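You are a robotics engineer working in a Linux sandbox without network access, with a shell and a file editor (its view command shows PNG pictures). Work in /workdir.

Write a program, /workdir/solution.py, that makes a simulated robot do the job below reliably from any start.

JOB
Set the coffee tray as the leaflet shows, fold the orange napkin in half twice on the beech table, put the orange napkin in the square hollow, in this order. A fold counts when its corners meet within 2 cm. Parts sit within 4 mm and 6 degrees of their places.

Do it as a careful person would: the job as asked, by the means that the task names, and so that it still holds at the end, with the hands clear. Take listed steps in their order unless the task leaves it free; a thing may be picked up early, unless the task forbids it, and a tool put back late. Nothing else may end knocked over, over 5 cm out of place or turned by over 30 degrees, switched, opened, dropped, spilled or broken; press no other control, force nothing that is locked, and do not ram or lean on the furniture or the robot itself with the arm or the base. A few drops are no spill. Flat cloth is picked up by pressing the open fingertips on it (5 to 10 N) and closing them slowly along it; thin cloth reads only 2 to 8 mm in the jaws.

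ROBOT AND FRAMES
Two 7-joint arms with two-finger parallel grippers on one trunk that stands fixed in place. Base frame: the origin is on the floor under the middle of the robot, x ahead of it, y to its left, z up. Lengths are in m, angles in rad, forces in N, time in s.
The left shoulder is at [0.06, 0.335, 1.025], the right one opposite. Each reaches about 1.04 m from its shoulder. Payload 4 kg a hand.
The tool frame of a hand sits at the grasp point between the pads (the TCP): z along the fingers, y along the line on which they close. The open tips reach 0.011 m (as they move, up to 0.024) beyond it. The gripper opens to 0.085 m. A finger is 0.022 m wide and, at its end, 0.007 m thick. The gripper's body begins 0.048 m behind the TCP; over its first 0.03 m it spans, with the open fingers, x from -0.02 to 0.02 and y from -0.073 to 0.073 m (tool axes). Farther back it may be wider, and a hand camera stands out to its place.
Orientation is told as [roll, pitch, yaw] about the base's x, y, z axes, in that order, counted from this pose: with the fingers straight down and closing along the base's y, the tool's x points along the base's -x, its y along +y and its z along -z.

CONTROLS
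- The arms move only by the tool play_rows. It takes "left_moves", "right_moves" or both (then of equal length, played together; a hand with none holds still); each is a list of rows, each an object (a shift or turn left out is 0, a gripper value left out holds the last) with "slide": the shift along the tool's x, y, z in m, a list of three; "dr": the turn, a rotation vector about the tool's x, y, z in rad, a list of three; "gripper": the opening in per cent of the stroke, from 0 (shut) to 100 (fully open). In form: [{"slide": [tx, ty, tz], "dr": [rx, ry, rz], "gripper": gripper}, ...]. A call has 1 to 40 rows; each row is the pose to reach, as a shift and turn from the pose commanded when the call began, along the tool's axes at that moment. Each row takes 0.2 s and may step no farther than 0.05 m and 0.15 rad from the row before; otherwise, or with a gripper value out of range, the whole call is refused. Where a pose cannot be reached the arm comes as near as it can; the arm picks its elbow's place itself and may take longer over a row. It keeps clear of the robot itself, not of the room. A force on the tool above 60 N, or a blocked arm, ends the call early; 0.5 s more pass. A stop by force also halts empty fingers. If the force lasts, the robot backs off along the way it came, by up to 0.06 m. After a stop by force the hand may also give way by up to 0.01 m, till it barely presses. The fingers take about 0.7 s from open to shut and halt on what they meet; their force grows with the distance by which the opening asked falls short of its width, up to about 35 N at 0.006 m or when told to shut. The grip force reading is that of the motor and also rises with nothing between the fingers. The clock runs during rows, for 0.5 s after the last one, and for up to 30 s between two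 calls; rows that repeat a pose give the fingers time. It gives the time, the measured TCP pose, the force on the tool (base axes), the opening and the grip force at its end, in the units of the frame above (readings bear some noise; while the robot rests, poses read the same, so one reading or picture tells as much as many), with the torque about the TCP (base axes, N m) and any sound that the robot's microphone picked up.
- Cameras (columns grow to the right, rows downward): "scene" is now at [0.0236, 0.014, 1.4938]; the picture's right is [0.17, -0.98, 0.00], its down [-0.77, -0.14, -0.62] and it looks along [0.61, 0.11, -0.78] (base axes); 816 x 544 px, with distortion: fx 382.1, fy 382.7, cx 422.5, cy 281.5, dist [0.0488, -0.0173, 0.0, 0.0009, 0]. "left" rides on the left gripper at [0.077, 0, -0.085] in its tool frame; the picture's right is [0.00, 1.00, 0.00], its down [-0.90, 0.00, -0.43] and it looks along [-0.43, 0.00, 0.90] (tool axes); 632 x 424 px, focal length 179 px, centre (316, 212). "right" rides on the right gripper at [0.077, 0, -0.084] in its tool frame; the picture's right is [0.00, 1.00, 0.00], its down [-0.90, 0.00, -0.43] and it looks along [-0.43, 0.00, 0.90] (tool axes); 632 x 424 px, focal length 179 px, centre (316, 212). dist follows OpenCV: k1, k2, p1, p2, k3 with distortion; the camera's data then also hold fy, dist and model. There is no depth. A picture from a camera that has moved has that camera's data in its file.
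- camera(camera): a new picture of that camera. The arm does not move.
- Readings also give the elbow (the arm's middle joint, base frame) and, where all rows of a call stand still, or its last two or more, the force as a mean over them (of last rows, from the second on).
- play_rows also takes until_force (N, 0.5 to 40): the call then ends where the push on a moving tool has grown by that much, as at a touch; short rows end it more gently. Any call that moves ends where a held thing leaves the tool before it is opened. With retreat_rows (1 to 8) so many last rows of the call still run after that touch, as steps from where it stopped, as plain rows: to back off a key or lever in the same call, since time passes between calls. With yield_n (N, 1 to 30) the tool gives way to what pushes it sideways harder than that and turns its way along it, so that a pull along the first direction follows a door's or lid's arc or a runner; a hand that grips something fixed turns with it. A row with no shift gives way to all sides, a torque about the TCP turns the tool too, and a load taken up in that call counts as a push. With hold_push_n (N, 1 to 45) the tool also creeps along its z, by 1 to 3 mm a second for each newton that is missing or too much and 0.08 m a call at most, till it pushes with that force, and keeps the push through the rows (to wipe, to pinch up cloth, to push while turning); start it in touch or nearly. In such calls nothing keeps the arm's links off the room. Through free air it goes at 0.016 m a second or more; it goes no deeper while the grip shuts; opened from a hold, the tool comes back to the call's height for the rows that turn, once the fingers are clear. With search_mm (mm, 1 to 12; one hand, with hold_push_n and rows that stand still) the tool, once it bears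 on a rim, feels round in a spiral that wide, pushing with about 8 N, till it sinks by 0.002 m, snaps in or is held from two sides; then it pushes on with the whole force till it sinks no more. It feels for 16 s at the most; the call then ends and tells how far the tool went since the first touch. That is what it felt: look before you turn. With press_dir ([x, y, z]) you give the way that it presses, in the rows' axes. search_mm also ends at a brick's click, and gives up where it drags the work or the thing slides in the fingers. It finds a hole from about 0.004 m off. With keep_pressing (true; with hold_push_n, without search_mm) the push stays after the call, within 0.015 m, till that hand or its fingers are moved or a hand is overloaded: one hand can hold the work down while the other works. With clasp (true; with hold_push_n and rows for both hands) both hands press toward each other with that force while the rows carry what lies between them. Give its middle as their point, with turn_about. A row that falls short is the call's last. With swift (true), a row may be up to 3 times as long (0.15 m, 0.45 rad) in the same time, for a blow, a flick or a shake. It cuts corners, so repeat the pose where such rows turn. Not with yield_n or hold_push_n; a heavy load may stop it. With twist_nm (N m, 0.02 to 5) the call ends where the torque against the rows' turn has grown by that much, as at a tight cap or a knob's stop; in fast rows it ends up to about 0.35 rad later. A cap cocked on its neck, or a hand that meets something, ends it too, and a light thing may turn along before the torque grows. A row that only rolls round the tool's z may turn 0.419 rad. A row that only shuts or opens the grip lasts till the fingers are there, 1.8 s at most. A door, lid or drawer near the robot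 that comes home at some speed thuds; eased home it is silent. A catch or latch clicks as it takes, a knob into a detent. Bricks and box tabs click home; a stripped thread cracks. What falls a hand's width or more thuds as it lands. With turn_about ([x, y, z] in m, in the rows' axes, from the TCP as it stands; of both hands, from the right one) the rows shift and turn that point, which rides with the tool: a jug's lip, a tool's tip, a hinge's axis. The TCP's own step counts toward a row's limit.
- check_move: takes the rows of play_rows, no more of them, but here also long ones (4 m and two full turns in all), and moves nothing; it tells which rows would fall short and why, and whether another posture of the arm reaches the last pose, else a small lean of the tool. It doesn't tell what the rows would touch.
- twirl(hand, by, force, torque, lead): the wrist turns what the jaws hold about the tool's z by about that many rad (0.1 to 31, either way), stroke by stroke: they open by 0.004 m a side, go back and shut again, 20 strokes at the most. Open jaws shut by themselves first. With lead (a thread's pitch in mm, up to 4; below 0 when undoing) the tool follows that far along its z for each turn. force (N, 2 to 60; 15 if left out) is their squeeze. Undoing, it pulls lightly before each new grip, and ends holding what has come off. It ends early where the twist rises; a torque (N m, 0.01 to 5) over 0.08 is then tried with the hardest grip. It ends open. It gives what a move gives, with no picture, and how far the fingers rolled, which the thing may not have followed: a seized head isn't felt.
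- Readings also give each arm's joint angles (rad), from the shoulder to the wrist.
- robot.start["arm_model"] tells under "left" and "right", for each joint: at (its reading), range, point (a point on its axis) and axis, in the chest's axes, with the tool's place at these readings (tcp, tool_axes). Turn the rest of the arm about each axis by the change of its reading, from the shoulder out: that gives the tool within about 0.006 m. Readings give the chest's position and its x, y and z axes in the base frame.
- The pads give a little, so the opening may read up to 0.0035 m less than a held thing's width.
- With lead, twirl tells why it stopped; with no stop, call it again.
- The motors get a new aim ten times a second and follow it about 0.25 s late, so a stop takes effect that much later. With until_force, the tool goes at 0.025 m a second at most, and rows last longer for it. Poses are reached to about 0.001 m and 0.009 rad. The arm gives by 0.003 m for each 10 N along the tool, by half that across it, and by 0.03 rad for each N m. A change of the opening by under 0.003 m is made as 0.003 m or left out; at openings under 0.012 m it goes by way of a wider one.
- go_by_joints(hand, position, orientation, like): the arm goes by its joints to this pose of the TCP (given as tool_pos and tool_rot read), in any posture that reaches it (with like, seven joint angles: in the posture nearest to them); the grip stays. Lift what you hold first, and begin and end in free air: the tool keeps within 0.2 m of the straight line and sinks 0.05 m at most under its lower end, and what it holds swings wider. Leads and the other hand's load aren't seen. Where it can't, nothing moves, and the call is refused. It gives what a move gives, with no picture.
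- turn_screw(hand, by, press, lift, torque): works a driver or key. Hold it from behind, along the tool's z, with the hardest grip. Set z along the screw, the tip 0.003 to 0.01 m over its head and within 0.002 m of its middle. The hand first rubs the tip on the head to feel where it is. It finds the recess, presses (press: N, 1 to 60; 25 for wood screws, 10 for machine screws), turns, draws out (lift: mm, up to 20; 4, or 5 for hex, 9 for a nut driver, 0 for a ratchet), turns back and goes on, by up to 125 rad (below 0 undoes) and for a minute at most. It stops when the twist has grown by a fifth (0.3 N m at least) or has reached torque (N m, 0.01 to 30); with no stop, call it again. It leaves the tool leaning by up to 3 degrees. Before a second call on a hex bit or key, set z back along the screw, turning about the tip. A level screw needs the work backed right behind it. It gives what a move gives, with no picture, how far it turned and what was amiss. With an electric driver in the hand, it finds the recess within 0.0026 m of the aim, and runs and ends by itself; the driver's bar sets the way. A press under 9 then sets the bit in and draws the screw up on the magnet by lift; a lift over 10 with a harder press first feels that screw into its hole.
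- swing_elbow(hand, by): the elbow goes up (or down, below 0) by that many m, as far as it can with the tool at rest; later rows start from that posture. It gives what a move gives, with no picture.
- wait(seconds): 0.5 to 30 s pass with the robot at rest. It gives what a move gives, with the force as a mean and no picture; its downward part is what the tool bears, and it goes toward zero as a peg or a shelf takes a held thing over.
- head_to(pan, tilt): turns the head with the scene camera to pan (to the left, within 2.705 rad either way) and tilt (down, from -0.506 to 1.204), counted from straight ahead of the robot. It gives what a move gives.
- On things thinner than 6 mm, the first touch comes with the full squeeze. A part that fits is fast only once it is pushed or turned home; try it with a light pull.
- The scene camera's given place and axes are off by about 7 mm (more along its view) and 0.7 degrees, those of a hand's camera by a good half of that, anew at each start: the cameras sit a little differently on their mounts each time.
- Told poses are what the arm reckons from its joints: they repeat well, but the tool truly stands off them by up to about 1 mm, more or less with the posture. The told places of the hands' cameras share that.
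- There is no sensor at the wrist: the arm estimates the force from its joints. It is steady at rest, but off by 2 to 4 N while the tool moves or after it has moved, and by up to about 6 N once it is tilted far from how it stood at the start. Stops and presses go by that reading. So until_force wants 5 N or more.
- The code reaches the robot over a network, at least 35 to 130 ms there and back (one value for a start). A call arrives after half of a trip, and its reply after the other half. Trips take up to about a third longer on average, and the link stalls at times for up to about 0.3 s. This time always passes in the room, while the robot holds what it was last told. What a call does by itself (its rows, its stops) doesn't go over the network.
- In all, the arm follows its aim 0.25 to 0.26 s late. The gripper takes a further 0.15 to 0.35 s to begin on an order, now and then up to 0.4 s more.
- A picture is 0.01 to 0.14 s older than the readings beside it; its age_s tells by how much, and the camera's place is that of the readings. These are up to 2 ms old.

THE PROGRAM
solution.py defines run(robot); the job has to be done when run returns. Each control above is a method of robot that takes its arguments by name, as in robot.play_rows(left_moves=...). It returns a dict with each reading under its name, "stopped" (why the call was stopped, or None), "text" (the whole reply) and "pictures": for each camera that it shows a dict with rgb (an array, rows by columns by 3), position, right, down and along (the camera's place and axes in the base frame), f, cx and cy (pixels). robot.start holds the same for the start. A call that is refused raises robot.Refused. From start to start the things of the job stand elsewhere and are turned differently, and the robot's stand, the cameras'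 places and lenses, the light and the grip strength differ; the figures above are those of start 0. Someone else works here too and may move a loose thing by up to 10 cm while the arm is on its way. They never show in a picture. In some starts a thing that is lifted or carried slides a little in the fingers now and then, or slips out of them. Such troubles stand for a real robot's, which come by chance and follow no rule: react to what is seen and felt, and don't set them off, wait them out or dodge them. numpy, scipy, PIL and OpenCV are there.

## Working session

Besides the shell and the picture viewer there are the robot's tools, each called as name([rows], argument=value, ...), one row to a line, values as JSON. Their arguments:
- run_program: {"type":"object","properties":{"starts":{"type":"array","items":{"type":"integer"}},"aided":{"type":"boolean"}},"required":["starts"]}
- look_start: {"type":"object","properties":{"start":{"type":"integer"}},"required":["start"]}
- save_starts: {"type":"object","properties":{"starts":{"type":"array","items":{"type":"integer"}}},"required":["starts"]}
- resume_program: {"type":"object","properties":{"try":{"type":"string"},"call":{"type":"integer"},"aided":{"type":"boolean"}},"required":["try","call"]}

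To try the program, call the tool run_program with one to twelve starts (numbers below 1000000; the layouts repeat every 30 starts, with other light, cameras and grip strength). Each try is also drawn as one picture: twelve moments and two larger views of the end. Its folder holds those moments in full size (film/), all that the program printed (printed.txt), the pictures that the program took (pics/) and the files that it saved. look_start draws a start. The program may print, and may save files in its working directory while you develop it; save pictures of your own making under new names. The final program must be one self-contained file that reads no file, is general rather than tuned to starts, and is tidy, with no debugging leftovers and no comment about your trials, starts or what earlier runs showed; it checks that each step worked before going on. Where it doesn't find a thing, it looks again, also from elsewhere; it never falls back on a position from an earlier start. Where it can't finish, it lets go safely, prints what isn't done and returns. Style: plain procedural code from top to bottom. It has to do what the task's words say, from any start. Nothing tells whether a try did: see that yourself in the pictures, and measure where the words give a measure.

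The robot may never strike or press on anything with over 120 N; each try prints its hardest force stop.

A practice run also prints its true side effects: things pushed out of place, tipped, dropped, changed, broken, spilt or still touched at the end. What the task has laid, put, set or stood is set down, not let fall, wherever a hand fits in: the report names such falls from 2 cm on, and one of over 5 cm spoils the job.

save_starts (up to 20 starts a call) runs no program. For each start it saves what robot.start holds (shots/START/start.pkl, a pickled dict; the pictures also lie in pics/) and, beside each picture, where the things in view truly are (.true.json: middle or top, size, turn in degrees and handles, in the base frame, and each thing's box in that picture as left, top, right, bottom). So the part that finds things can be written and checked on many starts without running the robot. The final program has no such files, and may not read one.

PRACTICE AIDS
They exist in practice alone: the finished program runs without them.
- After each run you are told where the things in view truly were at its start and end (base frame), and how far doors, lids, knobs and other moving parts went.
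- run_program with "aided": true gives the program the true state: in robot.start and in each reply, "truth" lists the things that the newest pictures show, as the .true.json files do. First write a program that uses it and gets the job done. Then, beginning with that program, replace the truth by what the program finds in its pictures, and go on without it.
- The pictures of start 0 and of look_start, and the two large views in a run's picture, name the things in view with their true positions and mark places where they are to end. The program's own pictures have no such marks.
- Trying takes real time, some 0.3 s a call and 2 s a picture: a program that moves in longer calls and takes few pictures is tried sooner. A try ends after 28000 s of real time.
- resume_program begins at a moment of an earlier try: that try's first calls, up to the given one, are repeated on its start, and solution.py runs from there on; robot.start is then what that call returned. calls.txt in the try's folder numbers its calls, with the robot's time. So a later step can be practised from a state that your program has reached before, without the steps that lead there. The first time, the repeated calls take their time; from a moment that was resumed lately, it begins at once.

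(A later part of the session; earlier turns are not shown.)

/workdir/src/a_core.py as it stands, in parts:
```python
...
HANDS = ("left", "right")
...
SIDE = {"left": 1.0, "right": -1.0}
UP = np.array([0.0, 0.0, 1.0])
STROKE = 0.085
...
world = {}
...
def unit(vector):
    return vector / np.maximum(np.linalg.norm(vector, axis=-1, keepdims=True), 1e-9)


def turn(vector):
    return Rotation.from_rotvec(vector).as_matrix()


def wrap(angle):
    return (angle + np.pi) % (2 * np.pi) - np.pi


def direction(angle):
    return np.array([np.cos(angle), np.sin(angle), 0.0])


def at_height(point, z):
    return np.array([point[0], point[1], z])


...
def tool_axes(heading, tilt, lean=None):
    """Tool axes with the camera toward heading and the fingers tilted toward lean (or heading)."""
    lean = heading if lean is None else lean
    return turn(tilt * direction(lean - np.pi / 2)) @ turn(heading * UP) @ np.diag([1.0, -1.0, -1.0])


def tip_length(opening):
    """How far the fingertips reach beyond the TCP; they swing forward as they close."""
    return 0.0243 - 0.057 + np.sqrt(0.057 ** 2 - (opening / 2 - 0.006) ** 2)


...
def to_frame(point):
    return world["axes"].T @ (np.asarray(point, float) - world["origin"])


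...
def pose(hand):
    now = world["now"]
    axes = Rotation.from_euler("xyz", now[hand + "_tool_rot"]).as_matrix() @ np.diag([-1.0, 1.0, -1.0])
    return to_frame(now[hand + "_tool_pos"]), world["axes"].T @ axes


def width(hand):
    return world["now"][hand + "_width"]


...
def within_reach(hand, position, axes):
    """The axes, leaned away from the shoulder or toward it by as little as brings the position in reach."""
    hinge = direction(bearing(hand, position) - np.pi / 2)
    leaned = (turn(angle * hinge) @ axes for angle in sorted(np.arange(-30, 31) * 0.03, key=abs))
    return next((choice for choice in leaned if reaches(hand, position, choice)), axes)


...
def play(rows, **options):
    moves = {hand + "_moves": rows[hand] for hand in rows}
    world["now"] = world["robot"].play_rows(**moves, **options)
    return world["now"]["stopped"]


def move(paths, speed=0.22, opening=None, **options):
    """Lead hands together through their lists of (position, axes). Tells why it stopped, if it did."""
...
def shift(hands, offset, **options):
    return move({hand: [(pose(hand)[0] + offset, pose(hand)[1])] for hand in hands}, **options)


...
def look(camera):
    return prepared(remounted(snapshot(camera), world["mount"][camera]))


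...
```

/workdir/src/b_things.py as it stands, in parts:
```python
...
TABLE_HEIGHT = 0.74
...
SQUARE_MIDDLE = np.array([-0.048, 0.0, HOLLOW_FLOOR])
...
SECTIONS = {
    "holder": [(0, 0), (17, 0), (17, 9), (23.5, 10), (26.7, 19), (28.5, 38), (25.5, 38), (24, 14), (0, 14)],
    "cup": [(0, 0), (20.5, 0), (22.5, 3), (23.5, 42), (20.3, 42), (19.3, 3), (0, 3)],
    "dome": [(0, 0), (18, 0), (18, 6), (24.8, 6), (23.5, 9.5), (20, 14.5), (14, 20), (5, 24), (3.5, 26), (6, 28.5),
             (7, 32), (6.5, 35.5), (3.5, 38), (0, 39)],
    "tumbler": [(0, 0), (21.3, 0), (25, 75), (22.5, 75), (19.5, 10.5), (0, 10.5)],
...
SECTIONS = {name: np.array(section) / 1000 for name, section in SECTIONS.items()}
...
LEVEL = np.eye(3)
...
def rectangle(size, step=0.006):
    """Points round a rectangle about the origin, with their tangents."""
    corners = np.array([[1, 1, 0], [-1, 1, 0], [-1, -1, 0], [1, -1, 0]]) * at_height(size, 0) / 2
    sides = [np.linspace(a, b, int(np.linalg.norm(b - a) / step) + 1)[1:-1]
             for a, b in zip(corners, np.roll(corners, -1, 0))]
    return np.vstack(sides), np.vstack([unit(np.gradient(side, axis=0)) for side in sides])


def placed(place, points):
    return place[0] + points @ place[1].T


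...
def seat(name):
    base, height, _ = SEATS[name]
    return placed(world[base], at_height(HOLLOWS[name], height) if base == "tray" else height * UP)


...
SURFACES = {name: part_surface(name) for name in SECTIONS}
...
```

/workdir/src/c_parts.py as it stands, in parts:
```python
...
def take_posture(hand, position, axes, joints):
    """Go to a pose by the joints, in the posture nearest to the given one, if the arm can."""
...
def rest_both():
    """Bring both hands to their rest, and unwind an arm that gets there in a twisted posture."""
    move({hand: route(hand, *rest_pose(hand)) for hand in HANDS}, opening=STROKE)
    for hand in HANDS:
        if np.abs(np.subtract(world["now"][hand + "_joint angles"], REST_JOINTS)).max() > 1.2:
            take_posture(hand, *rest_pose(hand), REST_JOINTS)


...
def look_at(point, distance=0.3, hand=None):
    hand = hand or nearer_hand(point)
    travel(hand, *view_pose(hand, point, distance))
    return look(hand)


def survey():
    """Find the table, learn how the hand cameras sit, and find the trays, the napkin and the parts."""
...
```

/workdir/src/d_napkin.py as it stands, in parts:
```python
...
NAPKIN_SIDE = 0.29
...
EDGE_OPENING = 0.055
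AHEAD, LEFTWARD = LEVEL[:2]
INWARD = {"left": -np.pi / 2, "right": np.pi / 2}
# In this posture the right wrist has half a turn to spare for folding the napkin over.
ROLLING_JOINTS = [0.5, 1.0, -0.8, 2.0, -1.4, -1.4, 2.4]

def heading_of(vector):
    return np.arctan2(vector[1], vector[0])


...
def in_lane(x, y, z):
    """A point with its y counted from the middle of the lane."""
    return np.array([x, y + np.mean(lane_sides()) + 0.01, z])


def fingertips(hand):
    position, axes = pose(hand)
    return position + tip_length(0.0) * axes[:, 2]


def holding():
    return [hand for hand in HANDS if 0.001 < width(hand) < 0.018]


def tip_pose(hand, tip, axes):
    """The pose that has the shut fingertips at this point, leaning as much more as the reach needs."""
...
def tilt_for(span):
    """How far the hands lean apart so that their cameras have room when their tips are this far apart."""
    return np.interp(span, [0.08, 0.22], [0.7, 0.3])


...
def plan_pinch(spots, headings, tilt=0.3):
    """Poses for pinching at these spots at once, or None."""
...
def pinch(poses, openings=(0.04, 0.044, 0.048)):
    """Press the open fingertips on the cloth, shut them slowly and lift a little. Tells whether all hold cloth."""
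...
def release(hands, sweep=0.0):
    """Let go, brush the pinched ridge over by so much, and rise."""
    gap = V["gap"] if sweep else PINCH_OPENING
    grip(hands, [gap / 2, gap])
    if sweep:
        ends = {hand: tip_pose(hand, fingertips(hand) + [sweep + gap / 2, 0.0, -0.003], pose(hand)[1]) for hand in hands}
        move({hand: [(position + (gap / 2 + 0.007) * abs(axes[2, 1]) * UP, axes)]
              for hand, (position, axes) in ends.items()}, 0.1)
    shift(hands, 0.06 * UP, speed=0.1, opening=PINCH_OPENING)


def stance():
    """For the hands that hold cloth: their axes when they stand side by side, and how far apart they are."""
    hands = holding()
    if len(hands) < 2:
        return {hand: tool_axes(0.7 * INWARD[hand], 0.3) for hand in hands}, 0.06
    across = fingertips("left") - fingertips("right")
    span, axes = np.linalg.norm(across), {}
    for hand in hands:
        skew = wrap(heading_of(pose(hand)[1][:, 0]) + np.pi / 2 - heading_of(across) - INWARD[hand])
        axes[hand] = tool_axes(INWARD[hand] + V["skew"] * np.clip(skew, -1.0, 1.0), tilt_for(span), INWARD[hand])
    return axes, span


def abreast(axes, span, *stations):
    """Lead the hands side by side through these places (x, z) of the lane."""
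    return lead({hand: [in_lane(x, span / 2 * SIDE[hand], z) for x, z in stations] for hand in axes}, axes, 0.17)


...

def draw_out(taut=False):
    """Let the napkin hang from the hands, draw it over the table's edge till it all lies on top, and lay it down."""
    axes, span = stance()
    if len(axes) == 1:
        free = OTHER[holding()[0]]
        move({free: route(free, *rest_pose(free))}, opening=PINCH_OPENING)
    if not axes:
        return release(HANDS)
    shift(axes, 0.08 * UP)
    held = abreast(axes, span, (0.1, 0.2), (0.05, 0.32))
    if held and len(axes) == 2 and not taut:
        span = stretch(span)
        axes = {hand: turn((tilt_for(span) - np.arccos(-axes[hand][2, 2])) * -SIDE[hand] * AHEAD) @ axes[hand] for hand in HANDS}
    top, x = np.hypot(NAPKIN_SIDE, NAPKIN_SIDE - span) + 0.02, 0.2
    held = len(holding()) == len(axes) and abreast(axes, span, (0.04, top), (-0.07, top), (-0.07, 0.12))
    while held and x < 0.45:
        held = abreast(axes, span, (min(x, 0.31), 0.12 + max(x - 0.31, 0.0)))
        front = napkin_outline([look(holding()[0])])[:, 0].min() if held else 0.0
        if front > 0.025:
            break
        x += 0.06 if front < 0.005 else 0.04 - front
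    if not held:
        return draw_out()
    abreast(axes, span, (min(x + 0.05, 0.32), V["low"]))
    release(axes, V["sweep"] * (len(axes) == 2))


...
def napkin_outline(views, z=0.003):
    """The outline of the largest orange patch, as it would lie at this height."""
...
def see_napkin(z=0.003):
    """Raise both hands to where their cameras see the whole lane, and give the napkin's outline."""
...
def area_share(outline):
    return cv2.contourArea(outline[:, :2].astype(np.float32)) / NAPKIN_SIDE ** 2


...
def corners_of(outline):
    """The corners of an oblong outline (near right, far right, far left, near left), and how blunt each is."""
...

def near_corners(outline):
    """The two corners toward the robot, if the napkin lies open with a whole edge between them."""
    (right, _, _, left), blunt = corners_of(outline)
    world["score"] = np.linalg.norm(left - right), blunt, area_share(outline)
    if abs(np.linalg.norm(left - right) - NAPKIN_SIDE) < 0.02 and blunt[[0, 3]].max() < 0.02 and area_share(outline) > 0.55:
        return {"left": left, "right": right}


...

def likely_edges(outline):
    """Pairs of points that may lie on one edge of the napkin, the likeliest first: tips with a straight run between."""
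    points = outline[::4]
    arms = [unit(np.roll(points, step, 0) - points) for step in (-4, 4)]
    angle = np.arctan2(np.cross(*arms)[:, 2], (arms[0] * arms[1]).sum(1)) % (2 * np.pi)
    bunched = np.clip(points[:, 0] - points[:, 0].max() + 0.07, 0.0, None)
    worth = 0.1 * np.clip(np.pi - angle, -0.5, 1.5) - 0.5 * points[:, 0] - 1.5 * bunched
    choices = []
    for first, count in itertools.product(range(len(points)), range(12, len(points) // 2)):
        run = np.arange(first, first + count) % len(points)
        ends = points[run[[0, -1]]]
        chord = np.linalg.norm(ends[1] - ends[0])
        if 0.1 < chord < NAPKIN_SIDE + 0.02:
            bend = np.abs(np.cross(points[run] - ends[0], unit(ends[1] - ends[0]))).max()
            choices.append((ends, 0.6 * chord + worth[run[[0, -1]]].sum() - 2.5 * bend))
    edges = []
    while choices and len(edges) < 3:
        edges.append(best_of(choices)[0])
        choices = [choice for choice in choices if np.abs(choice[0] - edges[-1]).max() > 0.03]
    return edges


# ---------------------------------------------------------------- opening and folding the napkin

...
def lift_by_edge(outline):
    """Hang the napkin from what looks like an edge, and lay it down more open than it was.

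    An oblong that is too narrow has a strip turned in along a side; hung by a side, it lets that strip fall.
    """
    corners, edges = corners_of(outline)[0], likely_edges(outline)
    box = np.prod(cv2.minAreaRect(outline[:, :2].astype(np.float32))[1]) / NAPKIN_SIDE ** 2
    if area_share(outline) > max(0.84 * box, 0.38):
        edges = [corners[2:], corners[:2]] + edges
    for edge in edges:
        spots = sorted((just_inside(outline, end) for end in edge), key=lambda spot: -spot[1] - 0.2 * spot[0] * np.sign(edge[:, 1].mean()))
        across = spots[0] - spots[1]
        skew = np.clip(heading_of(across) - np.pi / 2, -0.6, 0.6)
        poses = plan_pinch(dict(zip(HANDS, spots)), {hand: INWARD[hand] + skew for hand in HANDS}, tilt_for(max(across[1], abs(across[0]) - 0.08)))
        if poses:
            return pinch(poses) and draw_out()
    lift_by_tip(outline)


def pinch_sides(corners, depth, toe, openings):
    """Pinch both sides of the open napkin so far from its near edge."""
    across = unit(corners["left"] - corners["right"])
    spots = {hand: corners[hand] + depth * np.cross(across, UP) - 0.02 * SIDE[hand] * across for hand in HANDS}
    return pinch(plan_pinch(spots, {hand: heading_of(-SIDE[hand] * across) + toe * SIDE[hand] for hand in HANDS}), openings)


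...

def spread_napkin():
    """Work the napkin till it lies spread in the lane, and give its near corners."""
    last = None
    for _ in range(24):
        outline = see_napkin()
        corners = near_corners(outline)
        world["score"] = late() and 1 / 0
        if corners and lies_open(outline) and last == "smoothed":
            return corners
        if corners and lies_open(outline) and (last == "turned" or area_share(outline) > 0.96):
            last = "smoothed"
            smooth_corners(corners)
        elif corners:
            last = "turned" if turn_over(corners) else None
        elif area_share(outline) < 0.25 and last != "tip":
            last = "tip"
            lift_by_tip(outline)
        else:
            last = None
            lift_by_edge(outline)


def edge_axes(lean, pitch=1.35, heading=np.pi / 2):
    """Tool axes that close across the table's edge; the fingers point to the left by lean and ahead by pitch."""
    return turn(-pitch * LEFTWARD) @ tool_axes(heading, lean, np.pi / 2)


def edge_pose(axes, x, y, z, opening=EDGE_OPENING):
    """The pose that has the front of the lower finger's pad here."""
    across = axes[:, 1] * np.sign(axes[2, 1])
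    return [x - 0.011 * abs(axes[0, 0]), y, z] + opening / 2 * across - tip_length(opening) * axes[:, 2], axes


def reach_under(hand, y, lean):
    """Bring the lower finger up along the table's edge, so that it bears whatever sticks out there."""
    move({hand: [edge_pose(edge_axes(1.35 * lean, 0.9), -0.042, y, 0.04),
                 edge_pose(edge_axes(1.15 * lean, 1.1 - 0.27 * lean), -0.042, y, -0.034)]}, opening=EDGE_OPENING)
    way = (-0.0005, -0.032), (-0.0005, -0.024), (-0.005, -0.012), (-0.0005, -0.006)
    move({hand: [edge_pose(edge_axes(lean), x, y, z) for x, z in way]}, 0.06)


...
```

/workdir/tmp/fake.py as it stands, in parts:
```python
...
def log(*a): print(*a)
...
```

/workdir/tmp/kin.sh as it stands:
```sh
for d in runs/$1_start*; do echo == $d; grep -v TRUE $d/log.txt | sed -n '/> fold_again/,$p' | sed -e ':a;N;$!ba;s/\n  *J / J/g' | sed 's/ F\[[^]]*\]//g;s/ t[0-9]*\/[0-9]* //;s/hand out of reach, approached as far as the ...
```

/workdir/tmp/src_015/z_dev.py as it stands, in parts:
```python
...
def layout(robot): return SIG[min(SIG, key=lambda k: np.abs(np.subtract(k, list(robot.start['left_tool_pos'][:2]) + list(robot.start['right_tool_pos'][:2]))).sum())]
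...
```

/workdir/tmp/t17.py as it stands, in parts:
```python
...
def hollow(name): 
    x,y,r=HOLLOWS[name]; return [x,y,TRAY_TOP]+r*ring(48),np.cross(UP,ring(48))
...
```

View /workdir/tmp/a.jpg

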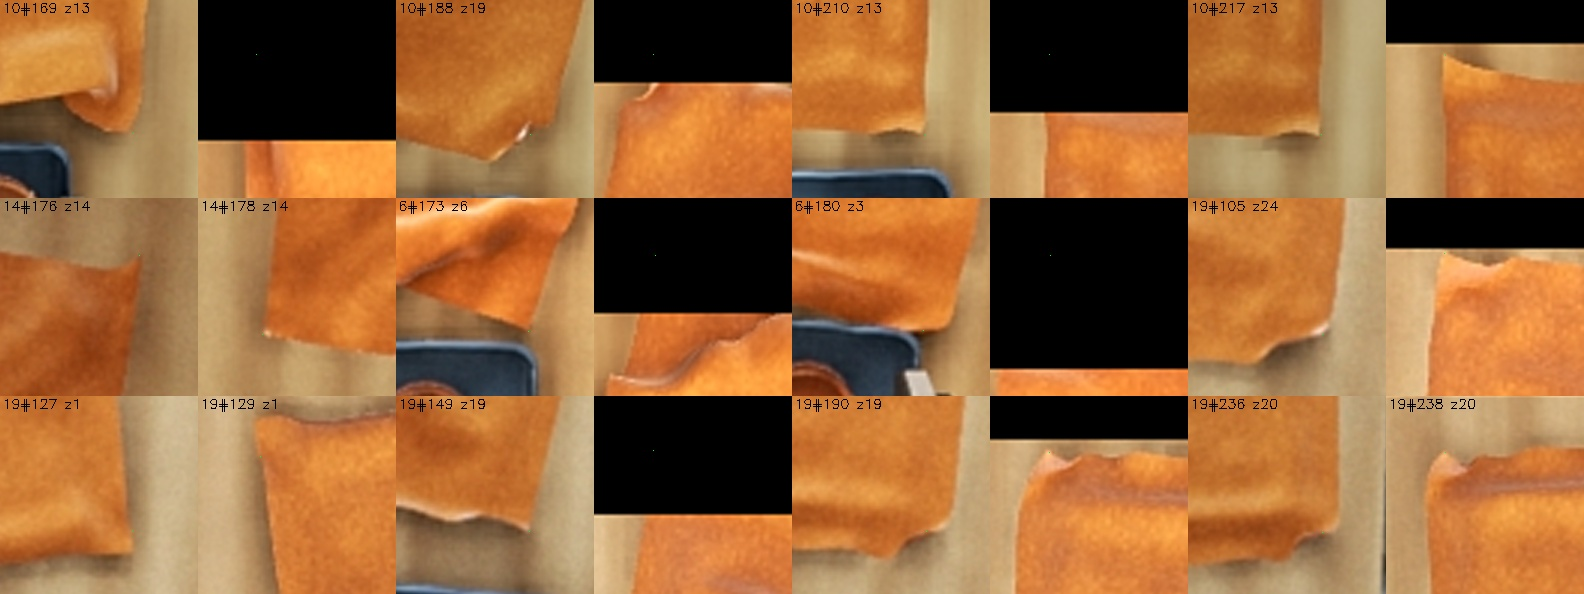

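```bash
cd /workdir; cp src/d_napkin.py tmp/d_034.py; python3 - <<'E'
p='src/d_napkin.py'; s=open(p).read()
def cut(a,b,new=''):
    global s
    i=s.index(a); j=s.index(b,i) if b else len(s); s=s[:i]+new+s[j:]
cut('# In this posture the right wrist','\n\ndef heading_of')
s=s.replace('if 0.001 < width(hand) < 0.018]','if 0.0003 < width(hand) < 0.012]')
s=s.replace('gap = V["gap"] if sweep','gap = 0.02 if sweep').replace('V["low"]','0.005').replace('V["sweep"]','0.05')
cut('    across = fingertips("left") - fingertips("right")\n    span, axes','\n\ndef abreast','''    span = np.linalg.norm(fingertips("left") - fingertips("right"))
    return {hand: tool_axes(INWARD[hand], tilt_for(span)) for hand in hands}, span
''')
s=s.replace('def draw_out(taut=False):','def draw_out():').replace(' and len(axes) == 2 and not taut:',' and len(axes) == 2:')
cut('        axes = {hand: turn((tilt_for(span)','    top, x =','        axes = {hand: tool_axes(INWARD[hand], tilt_for(span)) for hand in HANDS}\n')
cut('def near_corners','def likely_edges','''def sides_of(outline):
    """The lengths of an oblong outline's near, right, far and left side."""
    corners = corners_of(outline)[0]
    return np.linalg.norm(corners - np.roll(corners, 1, 0), axis=1)


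def lies_open(outline):
    """Whether the napkin is spread, with one whole edge and its two sharp corners toward the robot."""
    world["score"] = sides_of(outline), corners_of(outline)[1], area_share(outline)
    return (0.285 < sides_of(outline)[0] < 0.306 and corners_of(outline)[1][[0, 3]].max() < 0.009
            and area_share(outline) > 0.62)


''')
s=s.replace('# ---------------------------------------------------------------- opening and folding the napkin','# ---------------------------------------------------------------- opening the napkin')
s=s.replace('''    if area_share(outline) > max(0.84 * box, 0.38):
        edges = [corners[2:], corners[:2]] + edges
''','''    if area_share(outline) > max(0.84 * box, 0.38):
        edges = ([corners[2:], corners[:2]] if sides_of(outline)[0] < V["narrow"] else [corners[[0, 3]]]) + edges
''')
cut('def pinch_sides',None,'''def spread_napkin():
    """Work the napkin till it lies open in the lane, and give its outline."""
    by_tip = False
    for _ in range(20):
        outline = see_napkin()
        world["score"] = late() and 1 / 0
        if lies_open(outline):
            return outline
        by_tip = area_share(outline) < 0.25 and not by_tip
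        (lift_by_tip if by_tip else lift_by_edge)(outline)


# ---------------------------------------------------------------- holding the napkin by a side

# How far a side sticks out over the table's edge when it is gripped there.
BITE = 0.026
# The fingers point this far to the left then; only so do both wrists have room before the trunk.
LEANS = {"left": -0.75, "right": 0.1}
ELBOW_OUT_JOINTS = [0.0, 0.8, -0.7, 1.6, 0.3, 1.0, 0.9]


def edge_axes(lean, pitch=1.35):
    """Tool axes that close across the table's edge; the fingers point to the left by lean and ahead by pitch."""
    return turn(-pitch * LEFTWARD) @ tool_axes(np.pi / 2, lean)


def edge_pose(axes, x, y, z, opening=EDGE_OPENING):
    """The pose that has the front of the lower finger's pad here."""
    across = axes[:, 1] * np.sign(axes[2, 1])
    return [x - 0.011 * abs(axes[0, 0]), y, z] + opening / 2 * across - tip_length(opening) * axes[:, 2], axes


def reach_under(hand, y):
    """Bring the lower finger up along the table's edge, so that it bears whatever sticks out there."""
    lean = LEANS[hand]
    move({hand: [edge_pose(edge_axes(1.35 * lean, 0.9), -0.042, y, 0.04),
                 edge_pose(edge_axes(1.15 * lean, 1.1 - 0.27 * lean), -0.042, y, -0.034)]}, opening=EDGE_OPENING)
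    way = (-0.0005, -0.032), (-0.0005, -0.024), (-0.005, -0.012), (-0.0005, -0.006)
    move({hand: [edge_pose(edge_axes(lean), x, y, z) for x, z in way]}, 0.06)


def clamp(hand):
    """Bring the upper finger down on all the layers that the lower one bears. Tells whether it holds them."""
    axes = pose(hand)[1]
    start = edge_pose(axes, 0.0, 0.0, 0.0)[0]
    play({hand: [{"slide": ((edge_pose(axes, 0.0, 0.0, 0.008, opening)[0] - start) @ axes).tolist(),
                  "gripper": 100 * opening / STROKE} for opening in np.linspace(EDGE_OPENING, 0.0, 11)[1:]]})
    return hand in holding()


def slide_napkin(left, right, depth, goal, hand="left", heading=0.0):
    """Press on the napkin so far from the side between these corners, and slide that side's middle to the goal."""
    middle, ahead = at_height((left + right) / 2, goal[2]), np.cross(unit(left - right), UP)
    spot, angle = middle + depth * ahead, wrap(heading - heading_of(ahead))
    by = goal + depth * direction(heading) - spot
    axes = within_reach(hand, spot + 0.06 * UP, tool_axes(-angle / 2, 0.0))
    position = spot + (0.008 + 0.05 * abs(axes[2, 1]) + 0.011 * abs(axes[2, 0])) * UP - tip_length(STROKE) * axes[:, 2]
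    move({hand: [(position + 0.04 * UP, axes)]}, opening=STROKE)
    move({hand: [(position, axes)]}, 0.08)
    count = min(int(np.linalg.norm(by) / 0.008 + abs(angle) / 0.05) + 2, 35)
    play({hand: [{"slide": (min(share * (1 + abs(angle)), 1.0) * by @ axes).tolist(), "dr": (share * angle * axes[2]).tolist()}
                 for share in np.r_[0, 0, 0, np.linspace(0, 1, count), 1]]}, hold_push_n=V["press"])
    shift([hand], 0.05 * UP, speed=0.1)


def bring_to_edge(outline, quarters=0):
    """Turn the napkin to the left by so many quarters and slide it up to the table's edge. Gives its near corners."""
    goal = in_lane(0.018, -0.01, 0.0)
    for _ in range(4):
        right, _, _, left = np.roll(corners_of(outline)[0], quarters, 0)
        if not quarters and abs(left[0] - right[0]) < 0.02 and (np.abs((left + right) / 2 - goal) < [0.018, 0.025, 1]).all():
            break
        slide_napkin(left, right, NAPKIN_SIDE / 2 if quarters else 0.07, goal)
        outline, quarters = see_napkin(), 0
        world["score"] = result("slid", sides_of(outline))
    return corners_of(outline)[0][[3, 0]]


def take_side(left, right, inset):
    """Slide the near side over the table's edge and grip all layers at both its corners.

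    Gives, for each hand, the way from its corner to its fingertips; or None if a hand holds nothing.
    """
    middle, half = (left[1] + right[1]) / 2, np.linalg.norm(left - right) / 2
    take_posture("right", *pose("right"), ELBOW_OUT_JOINTS)
    reach_under("right", middle - half + inset)
    slide_napkin(left, right, 0.07, np.array([-BITE, middle, 0.0]))
    if clamp("right"):
        reach_under("left", middle + half - V["left inset"])
        if clamp("left"):
            return {hand: at_height(fingertips(hand) - [0.002 - BITE, middle + half * SIDE[hand], 0.0], 0.0) for hand in HANDS}
    let_slide([hand for hand in HANDS if pose(hand)[0][2] < 0.03])


def carry_side(ways, pitches, speed=0.17):
    """Lead the hands that hold a side through their points, each with its pitch. Tells whether both still hold it."""
    move({hand: [tip_pose(hand, tip, edge_axes(LEANS[hand], pitch)) for tip, pitch in zip(ways[hand], pitches)]
          for hand in HANDS}, speed)
    return len(holding()) == 2


def let_slide(hands):
    """Open a little, draw the fingers back from under the side that they held, and rise."""
    shift(hands, 0.003 * UP, speed=0.01, opening=0.014)
    move({hand: [(pose(hand)[0] - 0.015 * AHEAD - length * pose(hand)[1][:, 2], pose(hand)[1]) for length in (0.02, 0.045)]
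          for hand in hands}, 0.1, opening=0.014)
    move({hand: [tip_pose(hand, fingertips(hand) + [0.04, 0.07 * SIDE[hand], 0.12], edge_axes(LEANS[hand] / 2, 0.2))]
          for hand in hands})


# ---------------------------------------------------------------- folding the napkin and putting it away

def trailing_side(outline):
    """The middle of the outline's near side and the way along it to the left, even if a corner is curled."""
    near = outline[outline[:, 0] < outline[:, 0].min() + 0.06]
    left, right = near[:, 1].max(), near[:, 1].min()
    front = near[np.abs(near[:, 1] - (left + right) / 2) < (left - right) / 2 - 0.02]
    slope, x = np.polyfit(front[:, 1] - (left + right) / 2, front[:, 0], 1) if len(front) > 20 else (0.0, near[:, 0].min())
    along = unit(np.array([np.clip(slope, -0.15, 0.15), 1.0, 0.0]))
    middle = np.array([x, (left + right) / 2, 0.0])
    ends = (near - middle)[(near - middle) @ np.cross(along, UP) < 0.04] @ along
    world["score"] = log("RESULT trail", (1000 * middle[:2]).round(), round(slope, 3), round(1000 * np.ptp(ends)))
    return middle + (ends.max() + ends.min()) / 2 * along, along


def fold_in_half(outline, quarters, inset):
    """Hang the napkin from its near side, draw its far half onto the table, and lay that side on the far one."""
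    left, right = bring_to_edge(outline, quarters)
    grips = take_side(left, right, inset)
    if not grips:
        return False
    span = np.linalg.norm(left - right) if quarters else max(np.linalg.norm(left - right), NAPKIN_SIDE)
    spread = {hand: (span / 2 * SIDE[hand] + grips[hand][1]) * LEFTWARD + (grips[hand][0] - BITE) * -UP for hand in HANDS}
    apex, end = V["apex"], 0.21
    stations = [(0.04, 0.06, 0.9), (0.09, 0.19, 0.45), (0.04, 0.32, 0.2), (-0.07, 0.32, 0.15), (-0.07, apex, 0.15), (end, apex, 0.1)]
    for _ in range(3):
        if not carry_side({hand: [in_lane(x, -0.01, z) + spread[hand] for x, z, _ in stations] for hand in HANDS},
                          [pitch for _, _, pitch in stations]):
            return draw_out()
        middle, along = trailing_side(napkin_outline([look(hand) for hand in HANDS]))
        if middle[0] - abs(along[0]) * span / 2 > 0.004:
            break
        end += 0.025
        stations = [(end, apex, 0.1)]
    goals = {hand: middle + span / 2 * SIDE[hand] * along + grips[hand] for hand in HANDS}
    for way in ([(0.115, apex, 0.25), (0.06, 0.065, 0.5), (0.035, V["low"], 0.65)], [(0.003, 0.013, 0.8)]):
        held = carry_side({hand: [goals[hand] + [x, 0.0, z] for x, z, _ in way] for hand in HANDS},
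                          [pitch for _, _, pitch in way], 0.12)
        world["score"] = look("right"), look("left")
    let_slide(HANDS)
    return held


def put_napkin(outline):
    """Take the folded napkin by its near side and lay it in the square hollow, far side first."""
    left, right = bring_to_edge(outline)
    grips = take_side(left, right, 0.014)
    if not grips:
        return False
    half = np.linalg.norm(left - right) / 2
    carry_side({hand: fingertips(hand) + [[0.045, 0.0, 0.06]] for hand in HANDS}, [0.9], 0.12)
    world["score"] = look("right"), look("left")
    carry_side({hand: fingertips(hand) + [[0.025, 0.0, 0.04], [0.065, 0.0, 0.1]] for hand in HANDS}, [0.7] * 2, 0.12)
    way = np.array([(-0.024, 0.0, 0.16), (0.061, 0.0, 0.145), (0.061, 0.0, 0.13), (0.036, 0.0, 0.105), (-0.072, 0.0, 0.013)])
    held = carry_side({hand: placed(world["tray"], SQUARE_MIDDLE + way + grips[hand] + half * SIDE[hand] * LEFTWARD)
                       for hand in HANDS}, [0.7] * len(way), 0.12)
    let_slide(HANDS)
    return held


def see_hollow():
    """The outline of the napkin that lies in the square hollow."""
    middle = placed(world["tray"], SQUARE_MIDDLE)
    return napkin_outline([look_at(middle, 0.24, "right")], middle[2] + 0.006)
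''')
open(p,'w').write(s)
E
cat > src/x7.py <<'E'


TRACE = 'lift_by_tip lift_by_edge pinch stretch draw_out lies_open reach_under clamp slide_napkin take_side fold_in_half put_napkin rest_both'.split()
V = {}
def true_corners(): return np.array([to_frame(c) for c in TRUTH['orange napkin']['own_corners']]) * 1000
def set_order():
    c = true_corners(); near = np.argsort(c[:, 0]); tr, tl = sorted(near[:2], key=lambda i: c[i, 1]); br, bl = sorted(near[2:], key=lambda i: c[i, 1])
    world['order'] = [bl, tl, tr, br]; log('RESULT spread', c[world['order']].round().astype(int).tolist())
def result(tag, *extra):
    c = true_corners()[world.get('order', [0, 1, 2, 3])]
    log('RESULT', tag, c[0].round().astype(int).tolist(), *[(a - b).round().astype(int).tolist() for a, b in ((c[1], c[0]), (c[2], c[3]), (c[3], c[0]))], 'max %d' % max(np.linalg.norm(a - b) for a in c for b in c), 'top %d' % (1000 * TRUTH['orange napkin']['top_z'] - 740), *[(1000 * e).round().astype(int).tolist() for e in extra])
def late(): return time.time() - T0 > 2200
def cycle(outline):
    set_order()
    if not fold_in_half(outline, 0, 0.009): return log('RESULT failed 1')
    outline = see_napkin(); result('fold1', sides_of(outline))
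    if not fold_in_half(outline, 1, 0.012): return log('RESULT failed 2')
    outline = see_napkin(); result('fold2', sides_of(outline))
    if not put_napkin(outline): return log('RESULT failed 3')
    outline = see_hollow(); result('put', sides_of(outline)); return outline
def run(robot):
    world.clear()
    world.update(robot=robot, now=robot.start, axes=LEVEL, origin=TABLE_HEIGHT * UP, set={}, heap=np.zeros((0, 3)))
    survey(); k = int(os.getcwd().split('start')[-1]) if 'start' in os.getcwd() else layout(robot)
    k = STARTS.index(k) if k in STARTS else k
    keep = {n: world[n] for n in SECTIONS if n in world}; pts = []
    for n in SECTIONS: world[n] = seat(n), LEVEL; pts.append(placed(world[n], SURFACES[n]))
    world.update(keep); world['heap'] = np.vstack(pts)
    V.update(variant(k)); log('RESULT', V)
    for rep in range(6):
        rest_both(); world.pop('order', None)
        outline = spread_napkin()
        if outline is None: return
        outline = cycle(outline)
        if outline is None: continue
        if time.time() - T0 > 1700: return
        c = corners_of(outline)[0]
        if not pinch(plan_pinch({'right': c[0] * 0.8 + c[2] * 0.2}, {'right': 0.8}), (0.025, 0.03)): return
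        draw_out()
STARTS = [0, 1, 5, 6, 8, 10, 11, 13, 14, 19, 22, 26]
def variant(k): return {'narrow': 0.265, 'press': 5, 'left inset': 0.022, 'apex': 0.12, 'low': 0.03}
E
cat > src/x10.py <<'E'


TRACE = 'fold_in_half put_napkin reach_under clamp let_slide slide_napkin'.split()
V = {'narrow': 0.265, 'press': 5, 'left inset': 0.022, 'apex': 0.12, 'low': 0.03}
def result(*a): pass
def late(): return False
def run(robot):
    world.clear()
    world.update(robot=robot, now=robot.start, axes=LEVEL, origin=np.array([0.478, {0: 0.13, 10: 0.23, 19: 0.08, 11: 0.18}[layout(robot)], 0.74]), set={}, heap=np.zeros((0, 3)))
    world['tray'] = np.array([0.202, -0.3, 0.0]), LEVEL; world['blue tray'] = np.array([0.2, 0.33, 0.0]), LEVEL; pts = []
    for n in SECTIONS: world[n] = seat(n), LEVEL
    G = globals(); _play = play
    def p(*a, **k):
        r = _play(*a, **k); log('      J', *[np.round(world['now'][h + '_joint angles'], 1).tolist() for h in a[0]]); return r
    G['play'] = p; G['look'] = lambda h: None; G['holding'] = lambda: list(HANDS); G['width'] = lambda h: 0.002
    def box(x0, x1, y0, y1): G['napkin_outline'] = lambda *a: rectangle(np.array([x1 - x0, y1 - y0]), 0.0015)[0] + [(x0 + x1) / 2, (y0 + y1) / 2, 0]
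    box(0.02, 0.31, -0.145, 0.145); rest_both(); fold_in_half(see_napkin(), 0, 0.009)
    box(0.02, 0.17, -0.145, 0.145); o = see_napkin(); box(0.02, 0.31, -0.074, 0.074); fold_in_half(o, 1, 0.012)
    box(0.02, 0.17, -0.074, 0.074); put_napkin(see_napkin()); see_hollow()
E
sed -i 's/> fold_again/> fold_in_half/' tmp/kin.sh; cat tmp/fake.py; cat src/x9.py
```

```text
# dry run of the cloth code on a stand-in robot that replays pictures of an earlier try
exec(open('/workdir/tmp/strip.py').read().split("if __name__")[0])
run=load_run(sys.argv[1]); G=groups(run)
V=dict(gap=0.02, sweep=0.055, skew=1, over=0.02, pitch=0.6, push=5)
def log(*a): print(*a)
class Fake:
    def play_rows(s,**kw):
        now=dict(world['now'])
        for h in HANDS:
            if h+'_moves' not in kw: continue
            rows=kw[h+'_moves']; assert 1<=len(rows)<=40; last=(np.zeros(3),np.eye(3))
            for r in rows:
                cur=np.array(r.get('slide',[0,0,0.])),turn(r.get('dr',[0,0,0.])); assert np.linalg.norm(cur[0]-last[0])<=0.05 and Rotation.from_matrix(last[1].T@cur[1]).magnitude()<=0.15; last=cur
                if 'gripper' in r: assert 0<=r['gripper']<=100; now[h+'_width']=max(0.0025,r['gripper']*STROKE/100)
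            A=Rotation.from_euler('xyz',now[h+'_tool_rot']).as_matrix()@np.diag([-1.,1,-1])
            now[h+'_tool_pos']=np.array(now[h+'_tool_pos'])+A@last[0]; now[h+'_tool_rot']=Rotation.from_matrix(A@last[1]@np.diag([-1.,1,-1])).as_euler('xyz')
        now['stopped']=None; world['now']=now
        if VERB: print('   ',*[f"{h[0]} {(fingertips(h)*1e3).round().astype(int)} h{heading_of(pose(h)[1][:,0]):.1f} z{pose(h)[1][:2,2].round(2)} {'' if reaches(h,*pose(h)) else 'FAR'}" for h in HANDS if h+'_moves' in kw])
        return now
def at(k):
    g=min(G,key=lambda g:abs(g[0]-k)); restore(run,max(g[-1],40)); W=[view_at(run,j) for j in g]; world['now']=run[0][g[-1]-1][2]; world['robot']=Fake(); world['heap']=np.zeros((0,3))
    globals()['look']=lambda h:W[0]
    return napkin_outline(W)
VERB=0
exec(sys.argv[2])


TRACE = 'lift_by_tip lift_by_edge pinch stretch draw_out near_corners turn_over fold_once fold_again put_napkin'.split()
V = {}
def true_corners(): return np.array([to_frame(c) for c in TRUTH['orange napkin']['own_corners']]) * 1000
def result(tag, *extra):
    c = true_corners()[world.get('order', [0, 1, 2, 3])]
    t = ' '.join(map(str, ('RESULT', tag, c[0].round().astype(int).tolist(), *[(a - b).round().astype(int).tolist() for a, b in ((c[1], c[0]), (c[2], c[3]), (c[3], c[0]))], 'max %d' % max(np.linalg.norm(a - b) for a in c for b in c), 'top %d' % (1000 * TRUTH['orange napkin']['top_z'] - 740), 'w%.1f/%.1f' % (1000 * width('left'), 1000 * width('right')), *extra)))
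    log(t); print(t, file=open('/workdir/tmp/jobs.out', 'a'))
def run(robot):
    jobs = open('/workdir/tmp/jobs.txt').read().strip().split('\n')
    open('/workdir/tmp/jobs.txt', 'w').write('\n'.join(jobs[1:]))
    name, call, code = jobs[0].split(' ', 2)
    print('==', os.getcwd()[14:], jobs[0], file=open('/workdir/tmp/jobs.out', 'a'))
    ws = []
    with open(f'/workdir/runs/{name}/worlds.pkl', 'rb') as fh:
        while True:
            try: ws.append(pickle.load(fh))
            except EOFError: break
    world.clear(); world.update(([w for w in ws if w[0] <= int(call) + 1] or ws[:1])[-1][2]); world.update(robot=robot, now=robot.start)
    exec(open('/workdir/tmp/joblib.py').read(), globals())
    exec(code, globals())
```

```bash
cd /workdir; ls -la src tmp | head -120; cat mk.sh
```

```text
src:
total 156
drwxr-xr-x 2 agent agent  4096 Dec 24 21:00 .
drwxr-xr-x 8 agent agent  4096 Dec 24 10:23 ..
-rw-r--r-- 1 agent agent 17565 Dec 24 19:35 a_core.py
-rw-r--r-- 1 agent agent 17234 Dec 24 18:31 b_things.py
-rw-r--r-- 1 agent agent 22301 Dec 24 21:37 c_parts.py
-rw-r--r-- 1 agent agent 22071 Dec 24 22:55 d_napkin.py
-rw-r--r-- 1 agent agent   278 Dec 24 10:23 w_run.py
-rw-r--r-- 1 agent agent   814 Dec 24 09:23 x1.py
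-rw-r--r-- 1 agent agent  1309 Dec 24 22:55 x10.py
-rw-r--r-- 1 agent agent  1397 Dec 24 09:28 x2.py
-rw-r--r-- 1 agent agent  2402 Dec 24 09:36 x3.py
-rw-r--r-- 1 agent agent  2116 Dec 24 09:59 x4.py
-rw-r--r-- 1 agent agent  2003 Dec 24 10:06 x5.py
-rw-r--r-- 1 agent agent  3147 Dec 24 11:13 x6.py
-rw-r--r-- 1 agent agent  2569 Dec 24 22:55 x7.py
-rw-r--r-- 1 agent agent  1534 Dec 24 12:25 x8.py
-rw-r--r-- 1 agent agent  1419 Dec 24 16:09 x9.py
-rw-r--r-- 1 agent agent  6451 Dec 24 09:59 x_lib.py
-rw-r--r-- 1 agent agent  6105 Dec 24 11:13 z_dev.py

tmp:
total 8376
drwxr-xr-x 4 agent agent    4096 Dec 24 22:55 .
drwxr-xr-x 8 agent agent    4096 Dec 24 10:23 ..
-rw-r--r-- 1 agent agent  183189 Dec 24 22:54 a.jpg
-rw-r--r-- 1 agent agent 1749472 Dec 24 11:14 a.png
-rw-r--r-- 1 agent agent  316972 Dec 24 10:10 b.jpg
-rw-r--r-- 1 agent agent  137626 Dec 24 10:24 b.png
-rw-r--r-- 1 agent agent  271723 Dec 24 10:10 c.jpg
-rw-r--r-- 1 agent agent    2282 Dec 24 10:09 cal.py
-rw-r--r-- 1 agent agent    1542 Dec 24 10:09 cal2.py
-rw-r--r-- 1 agent agent    1276 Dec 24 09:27 col.py
-rw-r--r-- 1 agent agent     679 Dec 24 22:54 cz.py
-rw-r--r-- 1 agent agent   12884 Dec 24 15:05 d_016.py
-rw-r--r-- 1 agent agent   15645 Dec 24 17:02 d_017.py
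-rw-r--r-- 1 agent agent   17610 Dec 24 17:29 d_024.py
-rw-r--r-- 1 agent agent   18736 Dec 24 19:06 d_025.py
-rw-r--r-- 1 agent agent   23797 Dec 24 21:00 d_027.py
-rw-r--r-- 1 agent agent   24721 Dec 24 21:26 d_030.py
-rw-r--r-- 1 agent agent   25052 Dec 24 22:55 d_034.py
-rw-r--r-- 1 agent agent    2995 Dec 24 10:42 dev.py
-rw-r--r-- 1 agent agent    1677 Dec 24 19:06 fake.py
-rw-r--r-- 1 agent agent     418 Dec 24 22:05 fk.py
-rw-r--r-- 1 agent agent     836 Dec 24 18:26 fo.py
-rw-r--r-- 1 agent agent    1334 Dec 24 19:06 joblib.py
-rw-r--r-- 1 agent agent     840 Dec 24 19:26 jobs.out
-rw-r--r-- 1 agent agent       0 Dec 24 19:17 jobs.txt
-rw-r--r-- 1 agent agent     530 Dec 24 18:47 jr.py
-rw-r--r-- 1 agent agent     397 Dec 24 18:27 jt.py
-rw-r--r-- 1 agent agent     300 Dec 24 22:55 kin.sh
-rw-r--r-- 1 agent agent     164 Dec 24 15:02 lg.sh
-rw-r--r-- 1 agent agent     685 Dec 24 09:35 mm.py
-rw-r--r-- 1 agent agent     516 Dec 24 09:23 mont.py
-rw-r--r-- 1 agent agent     567 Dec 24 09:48 mz.py
-rw-r--r-- 1 agent agent    5317 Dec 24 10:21 o.txt
-rw-r--r-- 1 agent agent 2508835 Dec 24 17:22 outl_017.pkl
-rw-r--r-- 1 agent agent     622 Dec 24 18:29 ov.py
-rw-r--r-- 1 agent agent    1774 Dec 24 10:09 prof.py
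-rw-r--r-- 1 agent agent     440 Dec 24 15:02 raw.py
-rw-r--r-- 1 agent agent    4576 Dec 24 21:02 reach.out
-rw-r--r-- 1 agent agent     336 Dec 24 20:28 res.sh
-rw-r--r-- 1 agent agent     435 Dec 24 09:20 sheet.py
-rw-r--r-- 1 agent agent  769642 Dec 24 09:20 sheet0.jpg
-rw-r--r-- 1 agent agent  780723 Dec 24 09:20 sheet1.jpg
-rw-r--r-- 1 agent agent  797990 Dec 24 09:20 sheet2.jpg
-rw-r--r-- 1 agent agent  285660 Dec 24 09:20 sheet3.jpg
drwxr-xr-x 2 agent agent    4096 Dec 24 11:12 src_011
drwxr-xr-x 2 agent agent    4096 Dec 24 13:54 src_015
-rw-r--r-- 1 agent agent     861 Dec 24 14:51 steps.py
-rw-r--r-- 1 agent agent    1946 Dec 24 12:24 strip.py
-rw-r--r-- 1 agent agent     536 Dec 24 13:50 strip2.py
-rw-r--r-- 1 agent agent     911 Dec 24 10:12 t1.py
-rw-r--r-- 1 agent agent    1817 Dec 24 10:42 t10.py
-rw-r--r-- 1 agent agent     782 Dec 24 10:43 t11.py
-rw-r--r-- 1 agent agent     811 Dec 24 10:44 t12.py
-rw-r--r-- 1 agent agent     859 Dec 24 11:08 t13.py
-rw-r--r-- 1 agent agent    1514 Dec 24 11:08 t14.py
-rw-r--r-- 1 agent agent     302 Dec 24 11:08 t15.py
-rw-r--r-- 1 agent agent    2226 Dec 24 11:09 t16.py
-rw-r--r-- 1 agent agent    2532 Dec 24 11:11 t17.py
-rw-r--r-- 1 agent agent    1067 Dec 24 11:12 t18.py
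-rw-r--r-- 1 agent agent     977 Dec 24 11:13 t19.py
-rw-r--r-- 1 agent agent    1144 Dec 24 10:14 t2.py
-rw-r--r-- 1 agent agent     615 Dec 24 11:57 t20.py
-rw-r--r-- 1 agent agent     790 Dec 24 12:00 t21.py
-rw-r--r-- 1 agent agent     672 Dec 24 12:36 t22.py
-rw-r--r-- 1 agent agent     713 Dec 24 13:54 t23.py
-rw-r--r-- 1 agent agent    1317 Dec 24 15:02 t24.py
-rw-r--r-- 1 agent agent     578 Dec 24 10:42 t3.py
-rw-r--r-- 1 agent agent    1020 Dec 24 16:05 t30.py
-rw-r--r-- 1 agent agent     830 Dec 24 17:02 t31.py
-rw-r--r-- 1 agent agent     623 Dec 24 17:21 t32.py
-rw-r--r-- 1 agent agent     529 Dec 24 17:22 t33.py
-rw-r--r-- 1 agent agent     471 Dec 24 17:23 t34.py
-rw-r--r-- 1 agent agent     389 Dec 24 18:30 t35.py
-rw-r--r-- 1 agent agent    1020 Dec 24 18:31 t36.py
-rw-r--r-- 1 agent agent    2568 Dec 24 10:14 t4.py
-rw-r--r-- 1 agent agent     399 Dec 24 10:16 t5.py
-rw-r--r-- 1 agent agent    2527 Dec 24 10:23 t6.py
-rw-r--r-- 1 agent agent    1656 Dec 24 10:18 t7.py
-rw-r--r-- 1 agent agent     550 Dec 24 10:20 t8.py
-rw-r--r-- 1 agent agent     721 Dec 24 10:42 t9.py
-rw-r--r-- 1 agent agent  327057 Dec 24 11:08 tints.pkl
-rw-r--r-- 1 agent agent     607 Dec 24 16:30 tips.py
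-rw-r--r-- 1 agent agent     870 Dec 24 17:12 top.py
-rw-r--r-- 1 agent agent     493 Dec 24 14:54 zoom.py
#!/bin/bash
# mk.sh [extra files]: practice build;  mk.sh final: the plain program
cd /workdir
if [ "$1" = final ]; then cat src/[a-w]_*.py | grep -v 'world\["score"\]' > solution.py; else cat src/[a-w]_*.py "$@" src/z_dev.py > solution.py; fi
python3 -c "import ast;ast.parse(open('solution.py').read())" && wc -l solution.py
```

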